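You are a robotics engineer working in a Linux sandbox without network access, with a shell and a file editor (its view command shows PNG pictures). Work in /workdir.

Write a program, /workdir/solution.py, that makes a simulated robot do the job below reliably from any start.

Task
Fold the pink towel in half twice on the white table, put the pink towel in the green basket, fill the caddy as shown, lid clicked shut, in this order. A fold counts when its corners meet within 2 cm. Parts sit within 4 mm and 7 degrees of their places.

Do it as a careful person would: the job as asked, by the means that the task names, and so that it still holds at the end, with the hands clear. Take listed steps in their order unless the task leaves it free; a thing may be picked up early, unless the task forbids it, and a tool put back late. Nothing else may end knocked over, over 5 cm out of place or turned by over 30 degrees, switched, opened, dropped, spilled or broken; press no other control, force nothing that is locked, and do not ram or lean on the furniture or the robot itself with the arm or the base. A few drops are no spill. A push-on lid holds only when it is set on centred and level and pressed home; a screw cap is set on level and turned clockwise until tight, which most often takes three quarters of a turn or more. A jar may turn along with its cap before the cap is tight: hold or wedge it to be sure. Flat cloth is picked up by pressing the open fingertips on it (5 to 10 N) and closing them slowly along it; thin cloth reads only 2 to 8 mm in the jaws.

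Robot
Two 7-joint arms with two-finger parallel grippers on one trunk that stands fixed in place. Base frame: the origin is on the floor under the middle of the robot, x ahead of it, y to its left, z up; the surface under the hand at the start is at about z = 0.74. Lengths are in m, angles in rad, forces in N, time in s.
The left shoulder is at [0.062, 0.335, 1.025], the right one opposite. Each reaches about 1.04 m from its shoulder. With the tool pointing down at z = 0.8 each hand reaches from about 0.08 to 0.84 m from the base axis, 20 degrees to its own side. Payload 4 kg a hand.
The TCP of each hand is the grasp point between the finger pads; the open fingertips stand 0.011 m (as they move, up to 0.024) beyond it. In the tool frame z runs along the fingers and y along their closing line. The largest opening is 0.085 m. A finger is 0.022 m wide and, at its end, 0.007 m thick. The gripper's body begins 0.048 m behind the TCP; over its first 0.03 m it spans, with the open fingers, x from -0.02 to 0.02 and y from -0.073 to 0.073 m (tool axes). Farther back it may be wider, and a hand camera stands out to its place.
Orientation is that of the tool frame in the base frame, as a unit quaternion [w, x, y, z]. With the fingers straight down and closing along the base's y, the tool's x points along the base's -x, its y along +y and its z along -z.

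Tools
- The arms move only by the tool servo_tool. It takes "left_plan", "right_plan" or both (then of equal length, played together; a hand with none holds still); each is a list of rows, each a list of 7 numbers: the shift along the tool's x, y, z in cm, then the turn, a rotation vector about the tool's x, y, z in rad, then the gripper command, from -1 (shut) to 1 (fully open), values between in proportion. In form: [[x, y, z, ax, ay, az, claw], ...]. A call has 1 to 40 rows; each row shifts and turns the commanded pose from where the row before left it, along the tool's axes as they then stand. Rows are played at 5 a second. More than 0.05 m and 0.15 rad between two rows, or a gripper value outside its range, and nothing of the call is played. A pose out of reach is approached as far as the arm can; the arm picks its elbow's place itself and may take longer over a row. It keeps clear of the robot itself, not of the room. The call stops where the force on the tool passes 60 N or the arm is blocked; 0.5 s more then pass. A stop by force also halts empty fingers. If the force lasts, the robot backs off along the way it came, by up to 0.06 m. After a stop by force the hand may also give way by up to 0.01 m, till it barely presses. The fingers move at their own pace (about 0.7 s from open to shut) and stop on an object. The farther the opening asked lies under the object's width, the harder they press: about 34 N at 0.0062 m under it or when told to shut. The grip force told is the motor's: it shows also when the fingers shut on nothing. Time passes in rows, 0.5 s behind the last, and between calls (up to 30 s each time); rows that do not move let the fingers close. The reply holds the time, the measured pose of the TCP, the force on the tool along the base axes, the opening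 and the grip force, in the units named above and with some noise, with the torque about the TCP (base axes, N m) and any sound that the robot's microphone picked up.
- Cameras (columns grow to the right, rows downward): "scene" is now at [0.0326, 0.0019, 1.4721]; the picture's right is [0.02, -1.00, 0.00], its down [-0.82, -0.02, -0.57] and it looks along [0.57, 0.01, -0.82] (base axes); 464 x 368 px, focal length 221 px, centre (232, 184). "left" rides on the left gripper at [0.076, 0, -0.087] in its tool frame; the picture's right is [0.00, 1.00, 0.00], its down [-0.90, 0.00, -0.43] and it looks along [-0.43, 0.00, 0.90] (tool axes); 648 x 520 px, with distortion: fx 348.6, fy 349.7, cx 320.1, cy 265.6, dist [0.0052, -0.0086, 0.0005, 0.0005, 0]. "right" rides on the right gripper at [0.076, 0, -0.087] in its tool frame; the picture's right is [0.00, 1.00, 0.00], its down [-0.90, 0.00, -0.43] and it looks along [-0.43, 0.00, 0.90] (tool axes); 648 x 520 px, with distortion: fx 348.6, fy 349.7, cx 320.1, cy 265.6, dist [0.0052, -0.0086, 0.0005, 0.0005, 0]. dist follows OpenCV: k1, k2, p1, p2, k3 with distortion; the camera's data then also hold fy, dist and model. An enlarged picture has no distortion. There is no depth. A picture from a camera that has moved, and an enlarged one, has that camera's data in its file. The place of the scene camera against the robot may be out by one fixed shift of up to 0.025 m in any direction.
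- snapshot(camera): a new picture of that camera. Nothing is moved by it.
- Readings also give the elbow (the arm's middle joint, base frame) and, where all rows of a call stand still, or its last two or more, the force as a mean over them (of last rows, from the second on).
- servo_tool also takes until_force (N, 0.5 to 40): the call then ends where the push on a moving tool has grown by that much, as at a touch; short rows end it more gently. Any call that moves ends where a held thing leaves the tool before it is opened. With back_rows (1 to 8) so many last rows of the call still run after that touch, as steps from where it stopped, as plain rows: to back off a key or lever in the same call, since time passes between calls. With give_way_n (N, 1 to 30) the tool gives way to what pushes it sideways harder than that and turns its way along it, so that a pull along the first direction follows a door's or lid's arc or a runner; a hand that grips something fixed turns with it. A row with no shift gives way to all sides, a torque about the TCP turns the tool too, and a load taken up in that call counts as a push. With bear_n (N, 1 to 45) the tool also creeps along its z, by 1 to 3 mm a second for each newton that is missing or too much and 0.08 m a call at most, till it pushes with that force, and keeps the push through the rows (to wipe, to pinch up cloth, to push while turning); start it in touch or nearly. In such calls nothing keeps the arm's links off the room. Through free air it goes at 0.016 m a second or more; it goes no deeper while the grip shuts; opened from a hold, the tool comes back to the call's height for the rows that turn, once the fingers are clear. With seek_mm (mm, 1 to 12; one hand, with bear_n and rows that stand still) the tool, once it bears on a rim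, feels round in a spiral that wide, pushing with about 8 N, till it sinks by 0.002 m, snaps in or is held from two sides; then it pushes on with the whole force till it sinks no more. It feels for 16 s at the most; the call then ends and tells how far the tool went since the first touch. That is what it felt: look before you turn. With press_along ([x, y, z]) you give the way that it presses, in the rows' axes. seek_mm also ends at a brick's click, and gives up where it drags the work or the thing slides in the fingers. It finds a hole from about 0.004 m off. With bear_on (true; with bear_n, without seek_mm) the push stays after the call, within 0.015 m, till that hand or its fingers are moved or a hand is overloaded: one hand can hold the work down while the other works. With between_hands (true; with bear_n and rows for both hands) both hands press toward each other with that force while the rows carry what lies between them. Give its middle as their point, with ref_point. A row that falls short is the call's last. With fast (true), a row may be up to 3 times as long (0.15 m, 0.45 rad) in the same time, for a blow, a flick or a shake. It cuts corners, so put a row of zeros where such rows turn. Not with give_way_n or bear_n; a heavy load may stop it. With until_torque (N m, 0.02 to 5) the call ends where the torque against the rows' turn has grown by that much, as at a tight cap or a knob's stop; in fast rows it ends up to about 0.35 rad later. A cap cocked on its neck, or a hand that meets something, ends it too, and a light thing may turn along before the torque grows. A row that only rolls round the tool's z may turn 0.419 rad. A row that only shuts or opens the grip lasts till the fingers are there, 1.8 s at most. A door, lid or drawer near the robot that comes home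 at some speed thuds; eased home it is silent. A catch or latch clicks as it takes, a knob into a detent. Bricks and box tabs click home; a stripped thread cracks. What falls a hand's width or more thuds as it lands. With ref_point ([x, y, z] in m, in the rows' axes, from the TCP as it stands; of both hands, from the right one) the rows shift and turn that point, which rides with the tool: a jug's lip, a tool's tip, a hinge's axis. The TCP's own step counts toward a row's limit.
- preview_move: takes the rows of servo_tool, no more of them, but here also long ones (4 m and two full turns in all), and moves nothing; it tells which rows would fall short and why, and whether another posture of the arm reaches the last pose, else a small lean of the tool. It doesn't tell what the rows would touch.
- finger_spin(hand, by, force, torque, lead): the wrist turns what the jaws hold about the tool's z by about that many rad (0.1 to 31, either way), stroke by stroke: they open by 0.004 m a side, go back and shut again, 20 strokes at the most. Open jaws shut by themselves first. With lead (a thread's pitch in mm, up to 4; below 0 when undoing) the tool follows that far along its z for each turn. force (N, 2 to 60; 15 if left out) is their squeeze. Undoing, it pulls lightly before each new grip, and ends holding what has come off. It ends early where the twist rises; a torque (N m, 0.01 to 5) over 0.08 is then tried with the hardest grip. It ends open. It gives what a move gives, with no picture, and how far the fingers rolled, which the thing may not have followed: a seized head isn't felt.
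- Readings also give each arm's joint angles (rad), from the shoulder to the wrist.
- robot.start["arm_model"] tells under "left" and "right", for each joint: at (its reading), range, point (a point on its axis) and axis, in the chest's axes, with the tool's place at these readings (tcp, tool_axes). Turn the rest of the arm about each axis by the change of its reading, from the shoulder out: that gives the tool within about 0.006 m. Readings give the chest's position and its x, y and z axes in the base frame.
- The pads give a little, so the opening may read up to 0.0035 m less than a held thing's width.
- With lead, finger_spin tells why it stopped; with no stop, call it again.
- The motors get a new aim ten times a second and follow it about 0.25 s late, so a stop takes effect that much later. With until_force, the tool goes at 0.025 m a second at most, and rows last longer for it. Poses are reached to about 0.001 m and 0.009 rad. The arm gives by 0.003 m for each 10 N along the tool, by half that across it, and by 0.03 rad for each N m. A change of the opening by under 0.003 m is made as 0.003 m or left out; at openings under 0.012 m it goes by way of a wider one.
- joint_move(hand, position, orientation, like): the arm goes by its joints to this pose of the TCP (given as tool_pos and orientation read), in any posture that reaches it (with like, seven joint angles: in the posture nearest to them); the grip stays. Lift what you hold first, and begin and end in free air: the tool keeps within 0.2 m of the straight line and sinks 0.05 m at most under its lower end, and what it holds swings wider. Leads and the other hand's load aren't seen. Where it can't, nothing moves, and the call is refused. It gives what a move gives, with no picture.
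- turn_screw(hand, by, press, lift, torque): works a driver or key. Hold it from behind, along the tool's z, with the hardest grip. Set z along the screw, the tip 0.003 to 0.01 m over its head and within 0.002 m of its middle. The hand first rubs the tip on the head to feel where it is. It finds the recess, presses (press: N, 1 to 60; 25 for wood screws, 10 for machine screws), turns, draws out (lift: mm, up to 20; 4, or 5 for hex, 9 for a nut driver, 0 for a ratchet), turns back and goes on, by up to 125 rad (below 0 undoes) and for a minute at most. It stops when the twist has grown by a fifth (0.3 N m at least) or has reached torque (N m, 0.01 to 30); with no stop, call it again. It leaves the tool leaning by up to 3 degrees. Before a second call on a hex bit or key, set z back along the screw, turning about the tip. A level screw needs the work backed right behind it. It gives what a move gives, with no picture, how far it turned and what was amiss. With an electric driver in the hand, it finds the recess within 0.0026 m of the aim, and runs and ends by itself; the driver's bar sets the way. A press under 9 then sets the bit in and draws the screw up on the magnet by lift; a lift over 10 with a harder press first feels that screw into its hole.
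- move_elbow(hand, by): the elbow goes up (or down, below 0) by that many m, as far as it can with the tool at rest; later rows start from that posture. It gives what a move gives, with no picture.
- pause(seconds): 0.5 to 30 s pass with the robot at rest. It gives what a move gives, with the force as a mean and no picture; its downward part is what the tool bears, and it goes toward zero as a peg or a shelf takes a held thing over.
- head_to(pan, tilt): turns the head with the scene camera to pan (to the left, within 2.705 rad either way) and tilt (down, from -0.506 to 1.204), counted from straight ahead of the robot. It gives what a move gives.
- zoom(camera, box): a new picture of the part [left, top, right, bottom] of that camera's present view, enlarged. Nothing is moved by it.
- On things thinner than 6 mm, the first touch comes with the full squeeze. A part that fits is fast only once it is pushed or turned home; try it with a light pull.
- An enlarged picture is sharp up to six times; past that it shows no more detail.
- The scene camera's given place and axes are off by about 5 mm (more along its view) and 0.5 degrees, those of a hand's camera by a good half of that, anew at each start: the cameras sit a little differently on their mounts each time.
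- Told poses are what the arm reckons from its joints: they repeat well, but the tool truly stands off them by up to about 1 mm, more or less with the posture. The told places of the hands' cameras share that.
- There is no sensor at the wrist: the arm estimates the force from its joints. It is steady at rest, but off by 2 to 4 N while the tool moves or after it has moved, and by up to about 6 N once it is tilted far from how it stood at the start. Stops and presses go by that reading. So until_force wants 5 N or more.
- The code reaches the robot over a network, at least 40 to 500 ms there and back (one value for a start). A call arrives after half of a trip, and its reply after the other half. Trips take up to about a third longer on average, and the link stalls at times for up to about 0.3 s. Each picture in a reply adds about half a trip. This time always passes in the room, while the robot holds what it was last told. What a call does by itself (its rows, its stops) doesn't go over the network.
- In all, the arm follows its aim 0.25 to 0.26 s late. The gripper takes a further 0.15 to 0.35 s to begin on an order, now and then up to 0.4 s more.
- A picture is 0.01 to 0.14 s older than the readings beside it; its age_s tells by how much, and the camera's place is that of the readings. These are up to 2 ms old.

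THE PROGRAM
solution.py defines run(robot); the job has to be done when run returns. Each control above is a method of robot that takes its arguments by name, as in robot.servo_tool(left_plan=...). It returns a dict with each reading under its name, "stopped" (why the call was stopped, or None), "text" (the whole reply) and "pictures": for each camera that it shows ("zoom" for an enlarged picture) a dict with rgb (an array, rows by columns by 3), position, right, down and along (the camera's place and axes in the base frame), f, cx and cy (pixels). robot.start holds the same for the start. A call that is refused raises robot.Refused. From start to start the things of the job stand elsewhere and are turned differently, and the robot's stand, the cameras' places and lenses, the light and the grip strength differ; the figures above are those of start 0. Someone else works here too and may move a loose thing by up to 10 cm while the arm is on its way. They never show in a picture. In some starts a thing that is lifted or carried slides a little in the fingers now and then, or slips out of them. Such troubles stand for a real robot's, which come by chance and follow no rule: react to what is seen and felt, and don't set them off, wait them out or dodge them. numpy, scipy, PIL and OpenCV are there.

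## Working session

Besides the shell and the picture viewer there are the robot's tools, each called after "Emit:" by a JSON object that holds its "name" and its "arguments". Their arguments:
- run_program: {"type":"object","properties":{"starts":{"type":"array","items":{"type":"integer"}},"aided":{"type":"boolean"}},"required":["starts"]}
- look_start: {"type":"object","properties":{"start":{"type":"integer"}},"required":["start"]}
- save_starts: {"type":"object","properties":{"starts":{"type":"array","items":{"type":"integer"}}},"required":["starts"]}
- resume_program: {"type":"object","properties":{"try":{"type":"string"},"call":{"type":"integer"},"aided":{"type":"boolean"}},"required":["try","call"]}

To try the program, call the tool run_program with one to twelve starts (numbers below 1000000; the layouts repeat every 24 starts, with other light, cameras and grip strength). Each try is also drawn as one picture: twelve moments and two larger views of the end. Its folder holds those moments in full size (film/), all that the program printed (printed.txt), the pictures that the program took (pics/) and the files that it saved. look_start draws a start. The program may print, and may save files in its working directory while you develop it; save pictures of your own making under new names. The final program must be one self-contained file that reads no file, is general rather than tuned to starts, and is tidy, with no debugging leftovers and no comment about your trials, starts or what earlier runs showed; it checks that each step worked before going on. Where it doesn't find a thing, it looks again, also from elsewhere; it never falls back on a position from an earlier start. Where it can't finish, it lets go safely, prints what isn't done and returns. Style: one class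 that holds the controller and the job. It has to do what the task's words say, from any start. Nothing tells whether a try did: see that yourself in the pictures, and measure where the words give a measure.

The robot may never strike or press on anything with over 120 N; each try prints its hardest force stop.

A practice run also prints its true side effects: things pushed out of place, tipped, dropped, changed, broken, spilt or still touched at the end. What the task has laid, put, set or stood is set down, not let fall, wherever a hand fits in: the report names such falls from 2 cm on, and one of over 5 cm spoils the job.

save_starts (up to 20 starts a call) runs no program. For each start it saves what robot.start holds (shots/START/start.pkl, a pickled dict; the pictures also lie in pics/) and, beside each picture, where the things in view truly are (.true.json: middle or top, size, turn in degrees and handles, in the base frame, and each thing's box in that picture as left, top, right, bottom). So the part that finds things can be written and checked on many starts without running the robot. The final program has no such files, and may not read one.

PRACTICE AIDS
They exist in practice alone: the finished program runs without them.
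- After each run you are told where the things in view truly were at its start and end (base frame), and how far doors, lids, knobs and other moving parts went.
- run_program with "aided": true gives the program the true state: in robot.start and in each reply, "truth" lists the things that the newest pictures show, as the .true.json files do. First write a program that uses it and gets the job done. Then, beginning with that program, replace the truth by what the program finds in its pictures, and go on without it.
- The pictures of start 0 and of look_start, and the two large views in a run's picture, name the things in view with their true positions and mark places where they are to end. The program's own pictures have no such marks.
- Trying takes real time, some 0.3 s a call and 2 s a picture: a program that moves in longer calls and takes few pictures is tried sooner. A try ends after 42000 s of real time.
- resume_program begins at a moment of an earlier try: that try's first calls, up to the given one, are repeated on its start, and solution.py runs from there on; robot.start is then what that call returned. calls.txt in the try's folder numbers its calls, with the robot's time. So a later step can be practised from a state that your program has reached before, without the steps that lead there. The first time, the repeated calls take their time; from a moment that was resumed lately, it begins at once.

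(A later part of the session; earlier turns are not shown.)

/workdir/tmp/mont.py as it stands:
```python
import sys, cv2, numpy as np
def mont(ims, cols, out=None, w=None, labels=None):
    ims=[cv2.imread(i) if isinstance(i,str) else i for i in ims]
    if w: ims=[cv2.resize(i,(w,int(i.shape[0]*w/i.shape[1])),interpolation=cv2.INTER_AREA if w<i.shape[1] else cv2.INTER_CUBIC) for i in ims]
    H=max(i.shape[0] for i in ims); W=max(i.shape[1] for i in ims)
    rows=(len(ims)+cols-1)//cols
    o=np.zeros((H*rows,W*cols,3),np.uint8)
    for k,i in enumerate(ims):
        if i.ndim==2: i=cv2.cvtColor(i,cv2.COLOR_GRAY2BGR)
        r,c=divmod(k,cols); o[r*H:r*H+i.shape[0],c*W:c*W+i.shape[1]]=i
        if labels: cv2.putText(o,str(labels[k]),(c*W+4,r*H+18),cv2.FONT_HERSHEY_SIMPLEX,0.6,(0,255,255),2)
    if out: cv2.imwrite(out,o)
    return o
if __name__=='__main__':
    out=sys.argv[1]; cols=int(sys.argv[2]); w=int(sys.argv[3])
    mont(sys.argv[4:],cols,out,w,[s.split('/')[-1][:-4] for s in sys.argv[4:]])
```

```bash
cd /workdir; cat dev/tw.py dev/h12.py dev/dbg.py dev/build.sh; cat tmp/cm3.py; cat tmp/cm0.py
```

```text
def K(s): return np.array(s.known['pink towel']['own_corners'])
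def name_corners(s):
    c=K(s); o=np.argsort(-c[:,1]); l=sorted(o[:2],key=lambda i:c[i,2]); pair={0:1,1:0,2:3,3:2}
    s.ids=[l[0],l[1],pair[l[1]],pair[l[0]]]
def spread(c): return max(math.dist(a[:2],b[:2]) for a in c for b in c)
def report(s,tag):
    c=K(s)[s.ids]
    if tag=='fold1': s.log('##',tag,'D-A',((c[1]-c[0])*1000).round(),'C-B',((c[2]-c[3])*1000).round(),'AB %.0f'%(1000*math.dist(c[0],c[3])))
    else: s.log('##',tag,'A',c[0],'D C B',*[((x-c[0])*1000).round() for x in c[1:]],'spread %.0f'%(1000*spread(c)))
    return c
RUN=int(os.getcwd().split('/')[-1].split('_')[0]) if os.getcwd().split('/')[-1][:3].isdigit() else 0
def state9(s):
    s.lane=SimpleNamespace(left=.2035,right=-.205,front=.395,middle=np.array([.545,.0335])); s.basket=(np.array([.505,.336]),np.array([.218,.247]),.07); s.scene_shift=np.array([.003,.006])
def framed(s,tag,inward):
    c=K(s)[s.ids]; R=turn([0,0,-inward])[:2,:2]
    s.log('##',tag,'A',c[0],'(in,left) D C B',*[(np.append(R@(x-c[0])[:2],x[2]-c[0][2])*1000).round() for x in c[1:]],'spread %.0f'%(1000*spread(c)))
def state0(s):
    s.lane=SimpleNamespace(left=.1814,right=-.1678,front=.3682,middle=np.array([.5182,-.0052])); s.basket=(np.array([.4766,.3131]),np.array([.2167,.2461]),-.083); s.scene_shift=np.array([-0.021,0.002])
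    s.bite={h:0.016 for h in HANDS}
def peek(s,target,yaw,elev,dist,lean=0.0):
    """camera on the side yaw of the target"""
    axes=tool_axes(yaw,-lean*way(yaw)); cam=target+dist*at(math.cos(elev)*way(yaw),math.sin(elev))
    tips=cam-axes@(CAMERA_PLACE-[0,0,fingertip(FULL_OPENING)])
    w=s.reaching('left',tips,yaw,-lean*way(yaw),FULL_OPENING)
    if s.tips('left')[2]<0.95 and abs(wrap(yaw_and_lean(s.pose('left')[1])[0]-yaw))<1.2: s.move('left',*w)
    else: s.swing('left',*w); s.move('left',*w)
    place,axes=s.pose('left'); d=(target-place)@axes-CAMERA_PLACE; z=d@[-0.43,0,0.9]
    u,v=320+349*d[1]/z,265+349*(d@[-0.9,0,-0.43])/z; u,v=np.clip(u,120,528),np.clip(v,96,424)
    s.call('zoom',camera='left',box=[float(u-120),float(v-96),float(u+120),float(v+96)])
def rect_err(s,r,tag):
    c=K(s); s.log('##',tag,'seen-true',*[((min(r,key=lambda p:math.dist(p,x[:2]))-x[:2])*1000).round() for x in c[s.ids]],'sides',(np.linalg.norm(r-np.roll(r,1,0),axis=1)*1000).round())
def name_flat(s):
    c=K(s); o=np.argsort(c[:,0]); l=max(o[:2],key=lambda i:c[i,1]); s.ids=[l,3-l,3-(l^1),l^1]   # A near left (inner), D far left (outer), C far right (outer), B near right
    s.log('## flat',*c[s.ids])
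def state21(s):
    s.lane=SimpleNamespace(left=.1797,right=-.23,front=.4163,middle=np.array([.5663,-.0203])); s.basket=(np.array([.525,.3171]),np.array([.2175,.2466]),.1419); s.scene_shift=np.array([-0.0141,0.0079])
    s.bite={h:0.016 for h in HANDS}
def stacked(s,tag,yaw):
    """offsets in the stack's frame (x toward the open edge, y toward the second crease)"""
    c=K(s)[s.ids]; R=turn([0,0,-yaw])[:2,:2]; v=[np.append(R@(x-c[0])[:2],x[2]-c[0][2])*1000 for x in c]
    s.log('##',tag,'yaw %.0f'%math.degrees(yaw),'A',c[0],'D C B',*[x.round() for x in v[1:]],'C-B',(v[2]-v[3])[:2].round(),'spread %.0f'%(1000*spread(c)))
def watch_folds(s,peeks=True):
    rect,fold,check=s.rectangle,s.fold,s.check_corners
    def rect2(middle,shape):
        r=None
        try: r=rect(middle,shape)
        finally:
            if shape is OPEN: name_flat(s)
            elif shape is HALVED: report(s,'fold1')
            else: stacked(s,'fold2',0.33 if r is None else heading(r[2]-r[1]))
        rect_err(s,r,'rect'); return r
    def check2(c,limit):
        try: c=check(c,limit)
        finally:
            if c.tip[1]>s.lane.left: stacked(s,'basket',heading(c.inward)-0.75*math.pi)
        if peeks:
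            out=heading(-c.inward); t=at(c.tip+0.008*c.inward,0.755)
            peek(s,t,-math.pi/2,1.55,0.2)
            for yaw,elev,dist in ((out,0.85,0.2),): peek(s,t,yaw,elev,dist,0.25)
        return c
    s.rectangle=rect2; s.check_corners=check2
def pairs(s,tag,snap=True):
    if snap: s.snap()
    c=K(s)[s.ids]; A,D,C,B=c; d=lambda p,q:'%s=%.0f'%(fmt(((p-q)*1000).round()),1000*math.dist(p[:2],q[:2]))
    s.log('##',tag,'gap',s.gap('left'),'A',((A-s.tips('left'))*1000).round(),'A-D',d(A,D),'B-C',d(B,C),'B-A',d(B,A),'C-D',d(C,D),'spread %.0f'%(1000*spread(c)))
def reach(s,tag):
    s.snap(); c=K(s)[s.ids]; p=s.tips('left')-0.025*s.pose('left')[1][:,2]; r=np.linalg.norm(c-p,axis=1)*1000
    s.log('##',tag,'gap',s.gap('left'),'ADCB',*[(x*1000).round() for x in c-s.tips('left')],'A-D %.0f B-C %.0f C-D %.0f'%(r[0]-r[1],r[3]-r[2],r[2]-r[1]))
def top_view(s,yaw=-math.pi/2):
    s.look('left',at(K(s)[:,:2].mean(0)*0.5+0.5*np.array(s.known['pink towel']['centre'][:2]),0.755),0.26,yaw)
def run(robot):
    s=Dev(robot); s.log('layout',s.layout)
    rect,check,again,lift,towel=s.rectangle,s.check_corners,s.hang_anew,s.lift_towel,s.fold_and_stow
    def rect2(middle,shape):
        r=None
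        try: r=rect(middle,shape)
        finally:
            if shape is OPEN: name_flat(s); s.log('## parity',s.ids[0])
            elif shape is HALVED: report(s,'fold1')
            else: pairs(s,'fold2',False)
        rect_err(s,r,'rect'); return r
    def check2(c,limit):
        try: c=check(c,limit)
        finally:
            if c.tip[1]>s.lane.left: pairs(s,'basket',False)
        peek(s,at(c.tip+0.008*c.inward,0.755),heading(-c.inward),0.7,0.2,0.35)
        return c
    def timed(f):
        def g(*a,**k):
            if time.time()-s.t0>LIMIT: raise SystemError('enough')
            return f(*a,**k)
        return g
    def towel2():
        try: towel()
        except SystemError: s.log('## towel given up')
    fill=s.fill
    def fill2(key):
        if time.time()-s.t0>LIMIT+3300: raise SystemError('enough')
        fill(key)
    s.rectangle=rect2; s.check_corners=check2; s.hang_anew=timed(again); s.lift_towel=timed(lift); s.fold_and_stow=towel2; s.fill=fill2
    guarded(s,s.work)
    if s.caddy is not None:
        s.look('right',s.caddy[0]+0.05*UP,0.35,0.0)
        for key in s.filled: s.log('FINAL',key,s.err(key,seated(PARTS[key],s.caddy)))
LIMIT=5400


import os, time, pickle, sys, traceback
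LAYOUTS=np.array([[0.473, 0.22, 0.521, -0.319], [0.479, 0.34, 0.529, -0.356], [0.424, 0.423, 0.453, -0.273], [0.515, 0.506, 0.549, -0.132], [0.473, 0.264, 0.532, -0.273], [0.392, 0.378, 0.427, -0.282], [0.507, 0.388, 0.559, -0.274], [0.416, 0.31, 0.47, -0.32], [0.522, 0.251, 0.573, -0.357], [0.505, 0.333, 0.561, -0.355], [0.456, 0.418, 0.503, -0.248], [0.463, 0.36, 0.52, -0.316], [0.409, 0.326, 0.462, -0.325], [0.516, 0.428, 0.586, -0.244], [0.489, 0.419, 0.509, -0.261], [0.416, 0.336, 0.494, -0.355], [0.527, 0.295, 0.544, -0.336], [0.41, 0.602, 0.479, -0.041], [0.526, 0.603, 0.554, 0.016], [0.451, 0.39, 0.517, -0.307], [0.462, 0.342, 0.523, -0.31], [0.527, 0.315, 0.56, -0.353], [0.53, 0.296, 0.573, -0.362], [0.386, 0.478, 0.422, -0.144]])

NAMES={'dish':'blue soap dish','soap':'yellow soap','lid':'soap dish lid','mug':'red tooth mug','tube':'toothpaste tube','comb':'wooden comb','brush':'orange toothbrush','caddy':'wash caddy'}
HT={'dish':.0195,'soap':.027,'lid':.023,'mug':.088,'tube':.124,'comb':.15,'brush':.178,'caddy':.036}
def fmt(v):
    if isinstance(v,SimpleNamespace): return '<'+' '.join(k+'='+fmt(x) for k,x in vars(v).items() if k in('tip','angle','flaw','inward','space','neighbour'))+'>'
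    if isinstance(v,dict): return '{'+' '.join('%s:%s'%(k,fmt(x)) for k,x in list(v.items())[:4])+'}' if 'rgb' not in v else 'pic'
    if isinstance(v,(list,tuple)): return '('+' '.join(fmt(x) for x in v[:5])+')'
    if isinstance(v,np.ndarray): return '['+' '.join('%.4g'%round(x,4) for x in v.ravel())+']' if v.size<=6 else 'A'
    if isinstance(v,float): return '%.4g'%v
    return 'f' if callable(v) else str(v)
class Dev(Job):
    def __init__(s,robot):
        s.t0=time.time(); s.calls=0; s.logf=open('log.txt','w'); s.depth=0; s.known={}; s.state=dict(robot.start)
        if 'scene' not in robot.start.get('pictures',{}): robot.start['pictures']=robot.snapshot(camera='scene')['pictures']; s.calls=1
        super().__init__(robot); s.note(robot.start)
        for h in HANDS:
            if s.state[h+'_opening']<0.083: s.opening[h]=0. if s.state[h+'_gripper_force']>3 else s.state[h+'_opening']
        try:
            v=[*s.known['green basket']['centre'][:2],*s.known['grey toiletries tray']['centre'][:2]]; s.layout=int(np.argmin(np.linalg.norm(LAYOUTS-v,axis=1)))
        except KeyError: s.layout=-1
    def note(s,r):
        for t in r.get('truth') or []:
            if 'centre' in t: s.known[t['name']]={**t,'call':s.calls}
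    def log(s,*a):
        print('[%d %.0fs r%.0f]'%(s.calls,s.state['time'],time.time()-s.t0),' '*s.depth,*[fmt(x) for x in a],file=s.logf,flush=True)
    def T(s,key):
        t=s.known.get(NAMES.get(key,key)); return t if t and t['call']>=s.calls-1 else None
    def err(s,key,pose):
        t=s.T(key)
        if t is None or pose is None: return 'n/a'
        c=placed(pose,[0,-0.0025*(key=='brush'),HT[key]/2])
        return 'err%s yaw%.0f tilt%.1f/%d'%(fmt(((c-t['centre'])*1000).round(1)),math.degrees(wrap(heading(pose[1][:,0])-math.radians(t['yaw']),math.pi)),math.degrees(math.acos(min(pose[1][2,2],1))),t['tilt'])
    def call(s,name,**k):
        s.calls+=1; r=super().call(name,**k); s.note(r)
        if name in ('snapshot','zoom'):
            f=sys._getframe(1)
            while f.f_code.co_name in('picture','look','overview','wrapped','<listcomp>','<dictcomp>','see_towel'): f=f.f_back
            p=r['pictures']['zoom' if name=='zoom' else k['camera']]; os.makedirs('my',exist_ok=True); n='my/%03d_%s'%(s.calls,f.f_code.co_name)
            cv2.imwrite(n+'.png',p['rgb'][:,:,::-1]); pickle.dump(({a:v for a,v in p.items() if a!='rgb'},r.get('truth'),{h:s.pose(h) for h in HANDS},k['camera']),open(n+'.pkl','wb'))
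            t=s.T('pink towel')
            if t and not s.filled and s.caddy is None and t['call']==s.calls: s.log('TOWEL',' '.join(fmt(np.array(c)) for c in t['own_corners']),'open',t.get('lies_open'),'top',t.get('top_z'),'SPREAD',max(math.dist(a[:2],b[:2]) for a in t['own_corners'] for b in t['own_corners']))
        else:
            with open('moves.pkl','ab') as f: pickle.dump((s.calls,name,k,None,{a:b for a,b in r.items() if a not in ('pictures','truth')}),f)
        extra=[l for l in r['text'].split('\n') if not l.startswith(('left_','right_','chest','head','time','taken','left joints allow','right joints allow','stops so far','hardest press')) and 'cx and cy' not in l]
        if extra: s.log('>',name,' | '.join(e[:110] for e in extra))
        return r
    def snap(s,tag=None):
        if s.lane is not None: s.overview(s.lane.middle,0.3)
def traced(name,after=None):
    f=getattr(Job,name)
    def wrapped(s,*a,**k):
        if not after: s.log(name,*[x for x in a if not isinstance(x,tuple)])
        s.depth+=1
        try: r=f(s,*a,**k)
        except Exception as e: s.depth-=1; s.log('!!',name,repr(e)); raise
        s.depth-=1
        if after: s.log(name,*after(s,r,*a,**k))
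        return r
    setattr(Dev,name,wrapped)
for n in 'fold turn_round survey clear_lane set_aside move_caddy pick insert press_lid fill lift_towel opposite_corner lift_by hang_anew spread_out hang_and_lay put_in_basket slide_basket hands_free let_go'.split(): traced(n)
traced('find_basket',lambda s,r,*a:(s.basket,s.T('green basket') and s.T('green basket')['centre']))
traced('mark_lane',lambda s,r:(s.lane.left,s.lane.right,s.lane.front,s.lane.middle))
traced('find_parts',lambda s,r,*a:('missing',r,'; '.join(k+' '+s.err(k,p) for k,p in s.loose.items())))
traced('seen',lambda s,r,key,*a:(key,s.err(key,r)))
traced('best_grip',lambda s,r,key:(key,r))
traced('close_in',lambda s,r,key,a:(key,a,'->',r,s.tips('right')))
traced('still_there',lambda s,r,key,p,b:(key,r,s.err(key,p)))
traced('measure_caddy',lambda s,r:(s.err('caddy',s.caddy),s.mount['right']*1000))
traced('in_hand',lambda s,r,key,h:(key,'held',r[0][0],'same' if r[0] is h else '','gap',s.gap('right'),s.err(key,composed(s.pose('right'),r[0])),'| caddy',s.err('caddy',s.caddy),'| foot',composed(s.pose('right'),r[0])[0][2]-TABLE_Z))
traced('check_seat',lambda s,r,key,b:(key,s.err(key,seated(PARTS[key],s.caddy))))
traced('take_corners',lambda s,r,c,*a,**k:('gaps',[s.gap(h) for h in c],'bite',[s.bite[h] for h in c],'shift',s.scene_shift))
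traced('seen_anew',lambda s,r,h,c,z:(h,c.tip,'->',r))
traced('gather',lambda s,r,hands,w:([s.gap(h) for h in hands],[s.tips(h) for h in hands]))
traced('carry',lambda s,r,w,*a:([s.gap(h) for h in w[0]],[s.tips(h) for h in w[0]]))
traced('near_corners',lambda s,r,*a:(r,))
traced('trail',lambda s,r,l:(l,'true',np.sort(np.linalg.norm(np.array(s.known['pink towel']['own_corners'])-s.tips('left'),axis=1)).round(3)))
traced('upper_corner',lambda s,r:(r,))
traced('rectangle',lambda s,r,*a:(list(r),'sides',np.linalg.norm(r-np.roll(r,1,0),axis=1)))
traced('check_corners',lambda s,r,*a:(r,))
def guarded(s,f):
    try: f()
    except Exception as e: s.log('END',traceback.format_exc()); print('END',repr(e))
#!/bin/bash
cd /workdir; if [ $# -gt 0 ]; then (cat src/[a-y]*_*.py dev/dbg.py; echo "TAG='$(date +%s)'"; cat "$@") > solution.py; else cat src/*.py > solution.py; fi; python3 -m py_compile solution.py
exec(open('tmp/cm2.py').read().split("if __name__=='__main__':\n    ims=[]\n    for d,a,b in SETS[1:]:\n        p=view(fn(d,b)); corner,c=corner_of(p); dbg")[0])
D=[]
for d,a,b in SETS[1:]:
    p=view(fn(d,b)); corner,c=corner_of(p); dbg={}; layer_tips(p,corner,dbg=dbg); D.append((dbg['score'],1000*np.ptp(c[:,:2]@across(corner.inward))))
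for nms in ((25,9),(13,7),(9,5),(5,5),(3,3),(1,1)):
  for rel in (0,0.2,0.35,0.5):
    for thr in (0.013,0.018):
        e=[]
        for s,t in D:
            pk=np.argwhere((s>=ndimage.maximum_filter(s,nms))&(s>thr)&(s>rel*ndimage.maximum_filter(s,(13,9))))
            e.append(np.ptp(pk[:,1])*0.4-t)
        if thr==0.018 or rel==0.2: print(nms,rel,thr,np.round(e,1),'mean %.1f sd %.1f'%(np.mean(e),np.std(e)))
exec(open('tmp/lib.py').read())
SETS=[('072_start21',44,None),('073_start0',246,248),('073_start0',266,268),('073_start13',323,325),('073_start13',343,345),('073_start17',176,178),('073_start17',196,198),('073_start18',256,258),('073_start18',284,286),('073_start22',139,141),('073_start22',159,161),('076_start21',72,74),('076_start21',99,101)]
def fn(d,n):
    f=glob.glob('runs/%s/my/%03d_*.png'%(d,n)); return f[0] if f else None
def crop(p,half,size=380,marks=True):
    t=TT(p['truth'],'pink towel'); c=np.array(t['own_corners']); px=project(p,c); m=px.mean(0)
    r=half*p['f']/np.linalg.norm(c.mean(0)-p['position']); k=size/(2*r)
    M=np.array([[k,0,size/2-k*m[0]],[0,k,size/2-k*m[1]]]); im=cv2.warpAffine(p['rgb'],M,(size,size),flags=cv2.INTER_CUBIC)
    if marks:
        for q,z in zip(px,c[:,2]):
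            u,v=M@[*q,1]; cv2.circle(im,(int(u),int(v)),2,(0,255,255),-1)
    return im
if __name__=='__main__':
    ims=[]
    for d,a,b in SETS:
        if b is None: b=a
        p=view(fn(d,b)); ims.append(label(crop(p,0.035),'%s %d'%(d,b)))
    save('tmp/m.png',mont(ims,5))
    print(ims[0].shape,p['f'],p['rgb'].shape)
```

```bash
cd /workdir; ls runs/073_start19/my | sed -n 1,200p | tr '\n' ' '; echo; sed -n '/^\[15[0-9]/,/^\[21[0-9]/p' runs/073_start19/log.txt | cut -c1-260 | head -90
```

```text
004_turn_head.pkl 004_turn_head.png 005_sight.pkl 005_sight.png 007_turn_head.pkl 007_turn_head.png 008_sight.pkl 008_sight.png 010_find_basket.pkl 010_find_basket.png 012_find_parts.pkl 012_find_parts.png 014_find_parts.pkl 014_find_parts.png 016_turn_head.pkl 016_turn_head.png 019_lift_towel.pkl 019_lift_towel.png 022_seen_anew.pkl 022_seen_anew.png 030_locate.pkl 030_locate.png 034_close_in.pkl 034_close_in.png 037_still_there.pkl 037_still_there.png 046_locate.pkl 046_locate.png 050_close_in.pkl 050_close_in.png 053_still_there.pkl 053_still_there.png 066_trail.pkl 066_trail.png 069_seen_anew.pkl 069_seen_anew.png 076_upper_corner.pkl 076_upper_corner.png 083_seen_anew.pkl 083_seen_anew.png 089_near_corners.pkl 089_near_corners.png 101_rectangle.pkl 101_rectangle.png 103_rectangle.pkl 103_rectangle.png 125_trail.pkl 125_trail.png 126_trail.pkl 126_trail.png 129_trail.pkl 129_trail.png 135_lift_towel.pkl 135_lift_towel.png 138_seen_anew.pkl 138_seen_anew.png 146_trail.pkl 146_trail.png 149_seen_anew.pkl 149_seen_anew.png 156_upper_corner.pkl 156_upper_corner.png 163_seen_anew.pkl 163_seen_anew.png 169_near_corners.pkl 169_near_corners.png 171_near_corners.pkl 171_near_corners.png 173_near_corners.pkl 173_near_corners.png 180_trail.pkl 180_trail.png 183_seen_anew.pkl 183_seen_anew.png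 189_upper_corner.pkl 189_upper_corner.png 196_seen_anew.pkl 196_seen_anew.png 202_near_corners.pkl 202_near_corners.png 204_near_corners.pkl 204_near_corners.png 206_near_corners.pkl 206_near_corners.png 213_trail.pkl 213_trail.png 219_lift_towel.pkl 219_lift_towel.png 222_seen_anew.pkl 222_seen_anew.png 230_trail.pkl 230_trail.png 233_seen_anew.pkl 233_seen_anew.png 239_upper_corner.pkl 239_upper_corner.png 246_seen_anew.pkl 246_seen_anew.png 252_near_corners.pkl 252_near_corners.png 264_rectangle.pkl 264_rectangle.png 266_rectangle.pkl 266_rectangle.png 286_locate.pkl 286_locate.png 290_measure_caddy.pkl 290_measure_caddy.png 294_measure_caddy.pkl 294_measure_caddy.png 298_measure_caddy.pkl 298_measure_caddy.png 301_find_parts.pkl 301_find_parts.png 303_find_parts.pkl 303_find_parts.png 306_locate.pkl 306_locate.png 311_close_in.pkl 311_close_in.png 314_still_there.pkl 314_still_there.png 319_in_hand.pkl 319_in_hand.png 322_in_hand.pkl 322_in_hand.png 325_in_hand.pkl 325_in_hand.png 328_in_hand.pkl 328_in_hand.png 331_still_there.pkl 331_still_there.png 332_check_seat.pkl 332_check_seat.png 337_locate.pkl 337_locate.png 342_close_in.pkl 342_close_in.png 345_still_there.pkl 345_still_there.png 350_in_hand.pkl 350_in_hand.png 353_in_hand.pkl 353_in_hand.png 356_in_hand.pkl 356_in_hand.png 359_in_hand.pkl 359_in_hand.png 362_still_there.pkl 362_still_there.png 363_check_seat.pkl 363_check_seat.png 368_locate.pkl 368_locate.png 373_close_in.pkl 373_close_in.png 376_still_there.pkl 376_still_there.png 381_in_hand.pkl 381_in_hand.png 384_in_hand.pkl 384_in_hand.png 387_in_hand.pkl 387_in_hand.png 390_in_hand.pkl 390_in_hand.png 393_still_there.pkl 393_still_there.png 394_check_seat.pkl 394_check_seat.png 405_locate.pkl 405_locate.png 410_close_in.pkl 410_close_in.png 413_still_there.pkl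 413_still_there.png 418_in_hand.pkl 418_in_hand.png 421_in_hand.pkl 421_in_hand.png 424_in_hand.pkl 424_in_hand.png 427_in_hand.pkl 427_in_hand.png 430_still_there.pkl 430_still_there.png 431_check_seat.pkl 431_check_seat.png 436_locate.pkl 436_locate.png 440_close_in.pkl 440_close_in.png 443_still_there.pkl 443_still_there.png 448_in_hand.pkl 448_in_hand.png 451_in_hand.pkl 451_in_hand.png 454_in_hand.pkl 454_in_hand.png 
[153 417s r3022]    gather (0.004) ([0.4735 0.0308 0.7422])
[153 417s r3022]   take_corners gaps (0.004) bite (0.016) shift [-0.0145 0.0044]
[155 424s r3091]    > move_elbow left hand out of reach, approached as far as the arm can: row 1
[155 424s r3091]   carry (0.004 0.004) ([0.6035 0.2921 0.7891] [0.6034 -0.0956 0.7875])
[156 424s r3093]    TOWEL [0.602 0.311 0.787] [0.447 0.157 0.743] [0.603 -0.112 0.811] [0.472 0.064 0.75] open 0.43 top 0.814 SPREAD 0.423
[156 424s r3093]   upper_corner (right <tip=[0.4441 0.1601] inward=[0.989 -0.1477] angle=1.591 flaw=0.0001777>)
[156 424s r3093]   let_go right
[163 442s r3233]     TOWEL [0.602 0.311 0.787] [0.446 0.16 0.743] [0.654 -0.102 0.753] [0.473 0.067 0.75] open 0.53 top 0.815 SPREAD 0.4163
[163 442s r3233]    seen_anew right [0.4441 0.1601] -> <tip=[0.4439 0.1639] inward=[0.9922 -0.1246] angle=1.594 flaw=0.0002032>
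[167 461s r3437]    gather (0.004) ([0.464 0.1613 0.7423])
[167 461s r3437]   take_corners gaps (0.004) bite (0.016) shift [-0.0146 0.005]
[167 461s r3437]   hang_and_lay
[168 469s r3538]    carry (0.004 0.0036) ([0.6278 0.1621 0.839] [0.6276 -0.0506 0.8338])
[169 469s r3542]     TOWEL [0.614 0.174 0.835] [0.616 -0.062 0.834] [0.409 -0.017 0.743] [0.467 0.063 0.748] open 0.55 top 0.864 SPREAD 0.2802
[169 469s r3542]    near_corners (None None)
[170 476s r3658]    carry (0.0044 0.0036) ([0.6285 0.1647 0.8356] [0.6273 -0.0516 0.8363])
[171 476s r3662]     TOWEL [0.616 0.177 0.833] [0.616 -0.064 0.837] [0.409 -0.017 0.743] [0.465 0.067 0.748] open 0.55 top 0.861 SPREAD 0.2837
[171 476s r3662]    near_corners (None None)
[172 483s r3764]    carry (0.0044 0.0036) ([0.6284 0.1667 0.8352] [0.629 -0.0516 0.8354])
[173 483s r3767]     TOWEL [0.615 0.178 0.833] [0.617 -0.064 0.836] [0.409 -0.016 0.743] [0.463 0.071 0.748] open 0.55 top 0.861 SPREAD 0.283
[173 483s r3767]    near_corners (None None)
[173 483s r3767]   !! hang_and_lay RuntimeError('the towel does not come to lie flat')
[173 483s r3767]  !! spread_out RuntimeError('the towel does not come to lie flat')
[173 483s r3767]  hang_anew
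[178 496s r3900]   carry (0.004) ([0.4228 0.276 1.19])
[178 496s r3900]  opposite_corner
[179 501s r3959]    carry (0.004) ([0.464 0.3066 0.9285])
[180 501s r3963]    TOWEL [0.463 0.326 0.929] [0.516 0.238 0.743] [0.498 0.012 0.743] [0.435 0.172 0.743] open 0.33 top 0.954 SPREAD 0.3159
[180 501s r3963]   trail 0.405 true [0.019 0.204 0.231 0.35]
[180 501s r3963]  spread_out <tip=[0.4983 0.0119] inward=[-0.1527 0.9883] angle=1.576 flaw=0.0001715>
[183 507s r4023]     TOWEL [0.463 0.325 0.93] [0.517 0.237 0.743] [0.496 0.014 0.743] [0.434 0.173 0.743] open 0.34 top 0.954 SPREAD 0.3127
[183 507s r4023]    seen_anew right [0.4983 0.0119] -> <tip=[0.4935 0.0121] inward=[-0.1219 0.9925] angle=1.569 flaw=0.0002007>
[187 517s r4111]    gather (0.004) ([0.4933 0.0321 0.7421])
[187 517s r4111]   take_corners gaps (0.004) bite (0.016) shift [-0.0147 0.0052]
[188 523s r4172]   carry (0.004 0.004) ([0.6039 0.2913 0.7895] [0.6032 -0.0959 0.7854])
[189 523s r4176]    TOWEL [0.603 0.31 0.787] [0.439 0.165 0.743] [0.603 -0.109 0.809] [0.465 0.069 0.744] open 0.48 top 0.816 SPREAD 0.419
[189 523s r4176]   upper_corner (right <tip=[0.4362 0.168] inward=[0.9809 -0.1944] angle=1.567 flaw=0.0002142>)
[189 523s r4176]   let_go right
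[196 543s r4336]     TOWEL [0.603 0.31 0.787] [0.439 0.167 0.743] [0.635 -0.106 0.757] [0.465 0.072 0.744] open 0.52 top 0.816 SPREAD 0.4172
[196 543s r4337]    seen_anew right [0.4362 0.168] -> <tip=[0.4382 0.171] inward=[0.9783 -0.207] angle=1.549 flaw=0.0003187>
[200 554s r4435]    gather (0.004) ([0.4583 0.1675 0.742])
[200 554s r4435]   take_corners gaps (0.004) bite (0.016) shift [-0.0146 0.0054]
[200 554s r4435]   hang_and_lay
[201 561s r4525]    carry (0.004 0.0036) ([0.6277 0.1618 0.8383] [0.6257 -0.0504 0.8333])
[202 561s r4532]     TOWEL [0.615 0.174 0.835] [0.615 -0.062 0.833] [0.407 -0.015 0.743] [0.468 0.061 0.748] open 0.55 top 0.864 SPREAD 0.281
[202 561s r4532]    near_corners (None None)
[203 569s r4621]    carry (0.0044 0.0036) ([0.6285 0.1651 0.8355] [0.6292 -0.0513 0.8352])
[204 569s r4625]     TOWEL [0.616 0.177 0.833] [0.618 -0.063 0.836] [0.407 -0.017 0.743] [0.462 0.067 0.748] open 0.56 top 0.862 SPREAD 0.2852
[204 569s r4625]    near_corners (None None)
[205 576s r4708]    carry (0.0044 0.0036) ([0.6292 0.166 0.836] [0.6291 -0.0523 0.8371])
[206 576s r4712]     TOWEL [0.616 0.177 0.834] [0.618 -0.064 0.836] [0.407 -0.017 0.743] [0.461 0.07 0.748] open 0.56 top 0.862 SPREAD 0.2852
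[206 576s r4712]    near_corners (None None)
[206 576s r4712]   !! hang_and_lay RuntimeError('the towel does not come to lie flat')
[206 576s r4712]  !! spread_out RuntimeError('the towel does not come to lie flat')
[206 576s r4712]  hang_anew
[211 589s r4841]   carry (0.004) ([0.4237 0.2746 1.189])
```

```bash
cd /workdir; python3 tmp/mont.py tmp/m.png 4 480 runs/073_start19/my/{156_upper_corner,169_near_corners,173_near_corners,180_trail,189_upper_corner,202_near_corners}.png runs/073_start2/my/{281,285}_near_corners.png; grep -n "near_corners\|upper_corner" -B1 runs/073_start2/log.txt | cut -c1-220 | tail -30
```

```text
78-[102 218s r1408]    TOWEL [0.574 -0.082 0.809] [0.417 0.07 0.745] [0.576 0.335 0.8] [0.41 0.182 0.749] open 0.52 top 0.809 SPREAD 0.417
79:[102 218s r1408]   upper_corner (right <tip=[0.4077 0.1844] inward=[0.9859 -0.1672] angle=1.692 flaw=0.00034>)
--
87-[115 263s r1859]     TOWEL [0.357 -0.037 0.743] [0.37 0.221 0.745] [0.588 0.208 0.845] [0.59 -0.034 0.851] open 0.77 top 0.851 SPREAD 0.3368
88:[115 263s r1859]    near_corners (<tip=[0.368 0.2245] inward=[0.6589 -0.7523] angle=1.619 flaw=0.0003078> <tip=[0.3548 -0.0361] inward=[0.6974 0.7167] angle=1.598 flaw=0.000281>)
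--
153-[194 492s r3242]    TOWEL [0.574 0.316 0.789] [0.524 0.156 0.743] [0.573 -0.082 0.79] [0.532 0.077 0.743] open 0.44 top 0.807 SPREAD 0.398
154:[194 492s r3242]   upper_corner (None None)
--
156-[196 498s r3311]    TOWEL [0.575 0.316 0.79] [0.402 0.147 0.743] [0.574 -0.081 0.792] [0.391 0.052 0.743] open 0.53 top 0.809 SPREAD 0.397
157:[196 498s r3311]   upper_corner (left <tip=[0.3889 0.0524] inward=[0.9677 0.2522] angle=1.572 flaw=0.0002261>)
--
165-[208 534s r3656]     TOWEL [0.355 0.193 0.743] [0.377 -0.064 0.743] [0.587 -0.036 0.838] [0.587 0.207 0.834] open 0.77 top 0.855 SPREAD 0.3428
166:[208 534s r3656]    near_corners (<tip=[0.3527 0.1954] inward=[0.7293 -0.6842] angle=1.602 flaw=0.0002321> <tip=[0.3742 -0.066] inward=[0.6333 0.7739] angle=1.582 flaw=0.0002482>)
--
213-[268 727s r5045]    TOWEL [0.567 -0.034 0.792] [0.48 0.042 0.762] [0.573 0.341 0.796] [0.43 0.207 0.746] open 0.42 top 0.812 SPREAD 0.375
214:[268 727s r5045]   upper_corner (right <tip=[0.4294 0.2086] inward=[0.9511 -0.3089] angle=1.57 flaw=0.0002547>)
--
222-[281 763s r5388]     TOWEL [0.38 0.038 0.743] [0.502 -0.004 0.743] [0.583 0.204 0.844] [0.583 -0.036 0.85] open 0.4 top 0.852 SPREAD 0.2622
223:[281 763s r5389]    near_corners (None None)
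--
225-[283 770s r5462]     TOWEL [0.377 0.056 0.744] [0.505 0.004 0.743] [0.585 0.205 0.841] [0.585 -0.038 0.848] open 0.42 top 0.851 SPREAD 0.2559
226:[283 770s r5462]    near_corners (None None)
--
228-[285 777s r5551]     TOWEL [0.377 0.06 0.744] [0.51 0.005 0.743] [0.584 0.207 0.841] [0.584 -0.038 0.849] open 0.42 top 0.853 SPREAD 0.2539
229:[285 777s r5551]    near_corners (None None)
```

View /workdir/tmp/m.png

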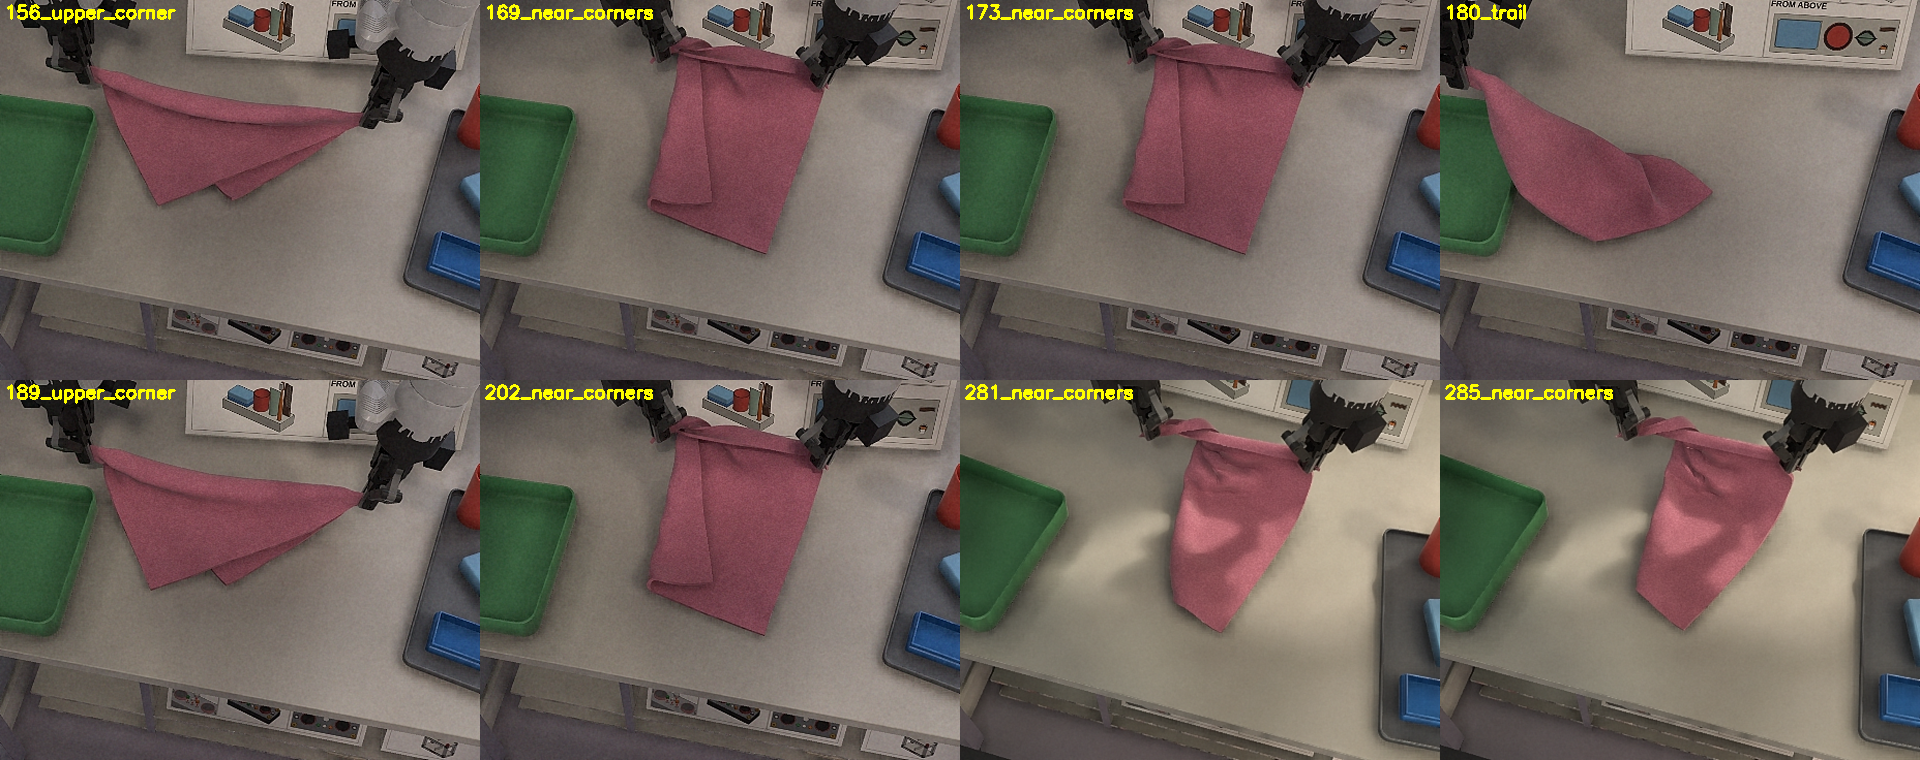

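```bash
cd /workdir; for d in runs/06[5-9]_* runs/07[0-6]_*; do s=$(grep -h "near_corners\|!! spread_out\|hang_anew\|upper_corner\| trail \| fold \|lift_towel$" $d/log.txt 2>/dev/null | sed -E 's/.*near_corners \(None.*/n/; s/.*near_corners.*/N/; s/.*!! spread_out.*/!/; s/.*!! fold.*/f!/; s/.*hang_anew.*/ |/; s/.*upper_corner \(None.*/u/; s/.*upper_corner.*/U/; s/.* trail .*/t/; s/.* fold .*/F/; s/.*lift_towel.*/L/' | tr -d '\n'); [ -n "$s" ] && echo "$d $s"; done
```

```text
runs/066_start0 LtUN |LtUN |LttttUN |
runs/066_start12 LtUN |LttttUN |LtUN |
runs/066_start18 LttU! |tU! |ttUNNN! |tUnnn! |
runs/066_start21 LtUN |LtttUN |
runs/066_start23 LtUN |Ltttttttt
runs/066_start3 LttUN |LtUN |LtttUN |
runs/066_start5 LtUN |LtUN |LttttUnnn! |
runs/066_start8 Lt |LttttttttUN |
runs/073_start0 LtUNFf! |tttUNFF
runs/073_start13 LtUNFF |LtttttUNFF
runs/073_start17 LtUNFF
runs/073_start18 LtttttUNFF
runs/073_start19 LtUNFf! |tttUnnn! |tUnnn! |ttUNFf!
runs/073_start2 LtUNFf! |tttttuUNFf! |tttUnnn!
runs/073_start22 LtUNFF
runs/073_start5 LtUN! |Ltuu! |tttttUNFf! |ttt
runs/075_start21 F
runs/076_start21 F
```

```bash
cd /workdir; cat tmp/cm1.py | head -40; cat tmp/lib.py; grep -n "def prepared" -A32 src/b3_see.py; grep -n "def lattice" -A12 src/b3_see.py
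```

```text
exec(open('tmp/cm0.py').read().split("if __name__")[0])
CELL=0.0004
def tips_map(picture, corner, z=0.755):
    out=-corner.inward
    flat=lattice((0,0),0.036,CELL)
    grid=corner.tip+flat@np.array([out,across(out)])
    light=np.log(laid_out(picture,cv2.GaussianBlur(picture['rgb'].astype(np.float32),(0,0),1.0),grid,z)+15)
    slopes=[ndimage.gaussian_filter(light,(1,1,0),order=o) for o in ((1,0,0),(0,1,0))]
    def ray(angle):
        d=way(angle); n=across(d)
        kernel=np.zeros((17,17),np.float32); cv2.line(kernel,*(tuple(np.int32(np.round(16*(8+k*3.5*d[::-1])))) for k in (-1,1)),1.0,1,cv2.LINE_AA,4)
        k=np.exp(-0.5*((lattice((0,0),8,1)@d/2.5)**2+(lattice((0,0),8,1)@n/0.5)**2)); k/=k.sum()
        f=lambda v:np.linalg.norm(cv2.filter2D(v[0]*slopes[0]+v[1]*slopes[1],-1,k),axis=2)
        e=f(n)-2*f(d)
        return np.min([ndimage.shift(e,-r*d,order=1) for r in (4,8,12)],0)
    A=np.radians(np.arange(105,166,7.5))
    L=np.array([ray(a) for a in A]); R=np.array([ray(-a) for a in A])
    best=np.zeros(light.shape[:2])
    for i,a in enumerate(A):
        for j,b in enumerate(A):
            if 1.0<2*math.pi-a-b<2.25: best=np.maximum(best,np.minimum(L[i],R[j]))
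    return grid,light,best
def corner_of(p):
    t=TT(p['truth'],'pink towel'); c=np.array(t['own_corners']); place,axes=p['poses']['left']; out=way(yaw_and_lean(axes)[0])
    return SimpleNamespace(tip=c[:,:2].mean(0)+0.003*out,inward=-out),c
if __name__=='__main__':
    ims=[]
    for d,a,b in SETS[1:]:
        p=view(fn(d,b)); corner,c=corner_of(p); grid,light,best=tips_map(p,corner)
        im=np.clip((np.exp(light)-15)*(200/np.percentile(np.exp(light),95)),0,255).astype(np.uint8); im=cv2.resize(im[::-1,::-1],None,fx=2.5,fy=2.5,interpolation=cv2.INTER_CUBIC)
        pk=np.argwhere((best>=ndimage.maximum_filter(best,9))&(best>0.004))
        n=best.shape[0]
        for i,j in pk:
            q=(int((n-1-j+.5)*2.5),int((n-1-i+.5)*2.5)); cv2.circle(im,q,2,(0,255,255),-1); cv2.putText(im,'%d'%(best[i,j]*1000),(q[0]+3,q[1]),0,0.4,(255,255,255),1)
        ims.append(label(im,'%s %d'%(d,b)))
    save('tmp/m.png',mont(ims,4))
import sys,glob,pickle,json,os
sys.path.insert(0,'/workdir/tmp')
src=''.join(open(f).read() for f in sorted(glob.glob('/workdir/src/[a-y]*_*.py')))
exec(compile(src,'src','exec'))
np.set_printoptions(precision=4,suppress=True,linewidth=200)
def load(n):
    n=n.rsplit('.',1)[0] if n.endswith(('.png','.pkl')) else n
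    c,truth,poses,cam=pickle.load(open(n+'.pkl','rb')); c=dict(c); c['rgb']=np.ascontiguousarray(cv2.imread(n+'.png')[:,:,::-1]); return c,truth,poses,cam
def TT(truth,name):
    for t in truth or []:
        if t['name']==name and ('centre' in t or 'table' in name): return t
def save(n,rgb): cv2.imwrite(n,np.ascontiguousarray(rgb[:,:,::-1]) if rgb.ndim==3 else rgb)
def mont(ims,cols,w=None):
    ims=[np.dstack([i]*3) if i.ndim==2 else i for i in ims]
    if w: ims=[cv2.resize(i,(w,int(i.shape[0]*w/i.shape[1])),interpolation=cv2.INTER_AREA) for i in ims]
    H=max(i.shape[0] for i in ims); W=max(i.shape[1] for i in ims); rows=-(-len(ims)//cols); o=np.zeros((rows*H,cols*W,3),np.uint8)
    for k,i in enumerate(ims): o[k//cols*H:k//cols*H+i.shape[0],k%cols*W:k%cols*W+i.shape[1]]=i
    return o
def label(im,t,y=14,c=(255,255,0)):
    im=np.ascontiguousarray(im); cv2.putText(im,str(t),(3,y),0,0.5,c,1,cv2.LINE_AA); return im
NAMES={'dish':'blue soap dish','soap':'yellow soap','lid':'soap dish lid','mug':'red tooth mug','tube':'toothpaste tube','comb':'wooden comb','brush':'orange toothbrush'}
_mv={}
def gap_at(n,hand):
    d=n.split('/my/')[0]; k=int(n.split('/my/')[1].split('_')[0])
    if d not in _mv:
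        L=[]; f=open(d+'/moves.pkl','rb')
        while True:
            try: L.append(pickle.load(f))
            except EOFError: break
        _mv[d]=L
    return [m for m in _mv[d] if m[0]<k][-1][4][hand+'_opening']
def view(n,mount=None):
    p,truth,poses,cam=load(n); p=prepared(p if mount is None else remounted(p,mount)); p['truth']=truth; p['poses']=poses; p['file']=n
    if cam!='scene': p['gap']=gap_at(n,cam); p=hidden(p,[placed(poses[cam],b) for b in fingers(p['gap'])],5)
    return p
def tpose(truth,key):
    t=TT(truth,NAMES.get(key,'wash caddy'))
    if t is None: return None
    P=standing(t['centre'],t['foot_top_z'][0],math.radians(t['yaw']))
    return (placed(P,[0,0.0025,0]),P[1]) if key=='brush' else P
def draw(p,items):
    im=p['rgb'].copy(); im[p['open']<0.5]=im[p['open']<0.5]//2+np.array([60,0,60],np.uint8)
    for key,pose in items:
        if pose is None: continue
        if key=='caddy':
            for u,v in project(p,placed(pose,CADDY_EDGES[0])): cv2.circle(im,(int(u*8),int(v*8)),6,(255,0,0),-1,cv2.LINE_AA,3)
        else:
            for pc in PARTS[key].pieces: cv2.polylines(im,[cv2.convexHull((project(p,placed(pose,pc))*8).astype(np.int32))],True,(0,255,255),1,cv2.LINE_AA,3)
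    return im
def yaw_of(pose): return heading(pose[1][:,0])
8:def prepared(picture):
9-    """The picture, smoothed and with the light's colour taken out, and with nothing hidden yet."""
10-    raw = cv2.GaussianBlur(picture["rgb"].astype(np.float32), (0, 0), 0.8)
11-    some = raw[::4, ::4].reshape(-1, 3)
12-    grey = some[(some.max(1) > 70) & (some.max(1) < 250) & (some.min(1) > 0.68 * some.max(1))]
13-    cast = np.median(grey / grey.mean(1, keepdims=True), 0) if len(grey) > 100 else np.ones(3)
14-    burnt = np.clip((raw - 235) / 18, 0, 1)
15-    balanced = np.minimum(raw / cast + burnt * np.maximum(raw - raw / cast, 0), 255).astype(np.float32)
16-    return {**picture, "position": np.array(picture["position"], float), "smooth": raw, "tints": {},
17-            "hsv": cv2.cvtColor(balanced / 255, cv2.COLOR_RGB2HSV), "open": np.ones(raw.shape[:2], np.float32)}
18-
19-
20-def tint(picture, colour):
21-    """How surely each pixel has a colour, from 0 to 1."""
22-    if colour not in picture["tints"]:
23-        first, last, palest, deepest = COLOURS[colour]
24-        hue, saturation, value = np.moveaxis(picture["hsv"], 2, 0)
25-        off = np.abs(wrap(hue - (first + last) / 2, 360)) - (last - first) / 2
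26-        palest = palest * (1 - 0.55 * np.clip((value - 0.94) / 0.05, 0, 1))
27-        margin = np.minimum.reduce([-off / 5, (saturation - palest) / 0.08, (deepest - saturation) / 0.08,
28-                                    (saturation * value - 0.035) / 0.03])
29-        picture["tints"][colour] = np.clip(0.5 + margin, 0, 1).astype(np.float32)
30-    return picture["tints"][colour]
31-
32-
33-def placed(pose, points):
34-    return pose[0] + np.asarray(points, float) @ pose[1].T
35-
36-
37-def composed(pose, other):
38-    return placed(pose, other[0]), pose[1] @ other[1]
39-
40-
88:def lattice(middle, half, cell):
89-    """The points of a level grid; its first index runs along x."""
90-    steps = [np.arange(-h, h + cell / 2, cell) for h in np.broadcast_to(half, 2)]
91-    return np.stack(np.meshgrid(middle[0] + steps[0], middle[1] + steps[1], indexing="ij"), -1)
92-
93-
94-def laid_out(picture, image, grid, z):
95-    """An image's values where the grid's points lie at a height."""
96-    return sample(image, project(picture, np.dstack([grid, np.full(grid.shape[:2], z)])))
97-
98-
99-def best_votes(grid, yaws, ballots, count):
100-    """The best places and yaws; ballots(yaw) gives maps over the grid, each with the offset at which it is read."""
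```

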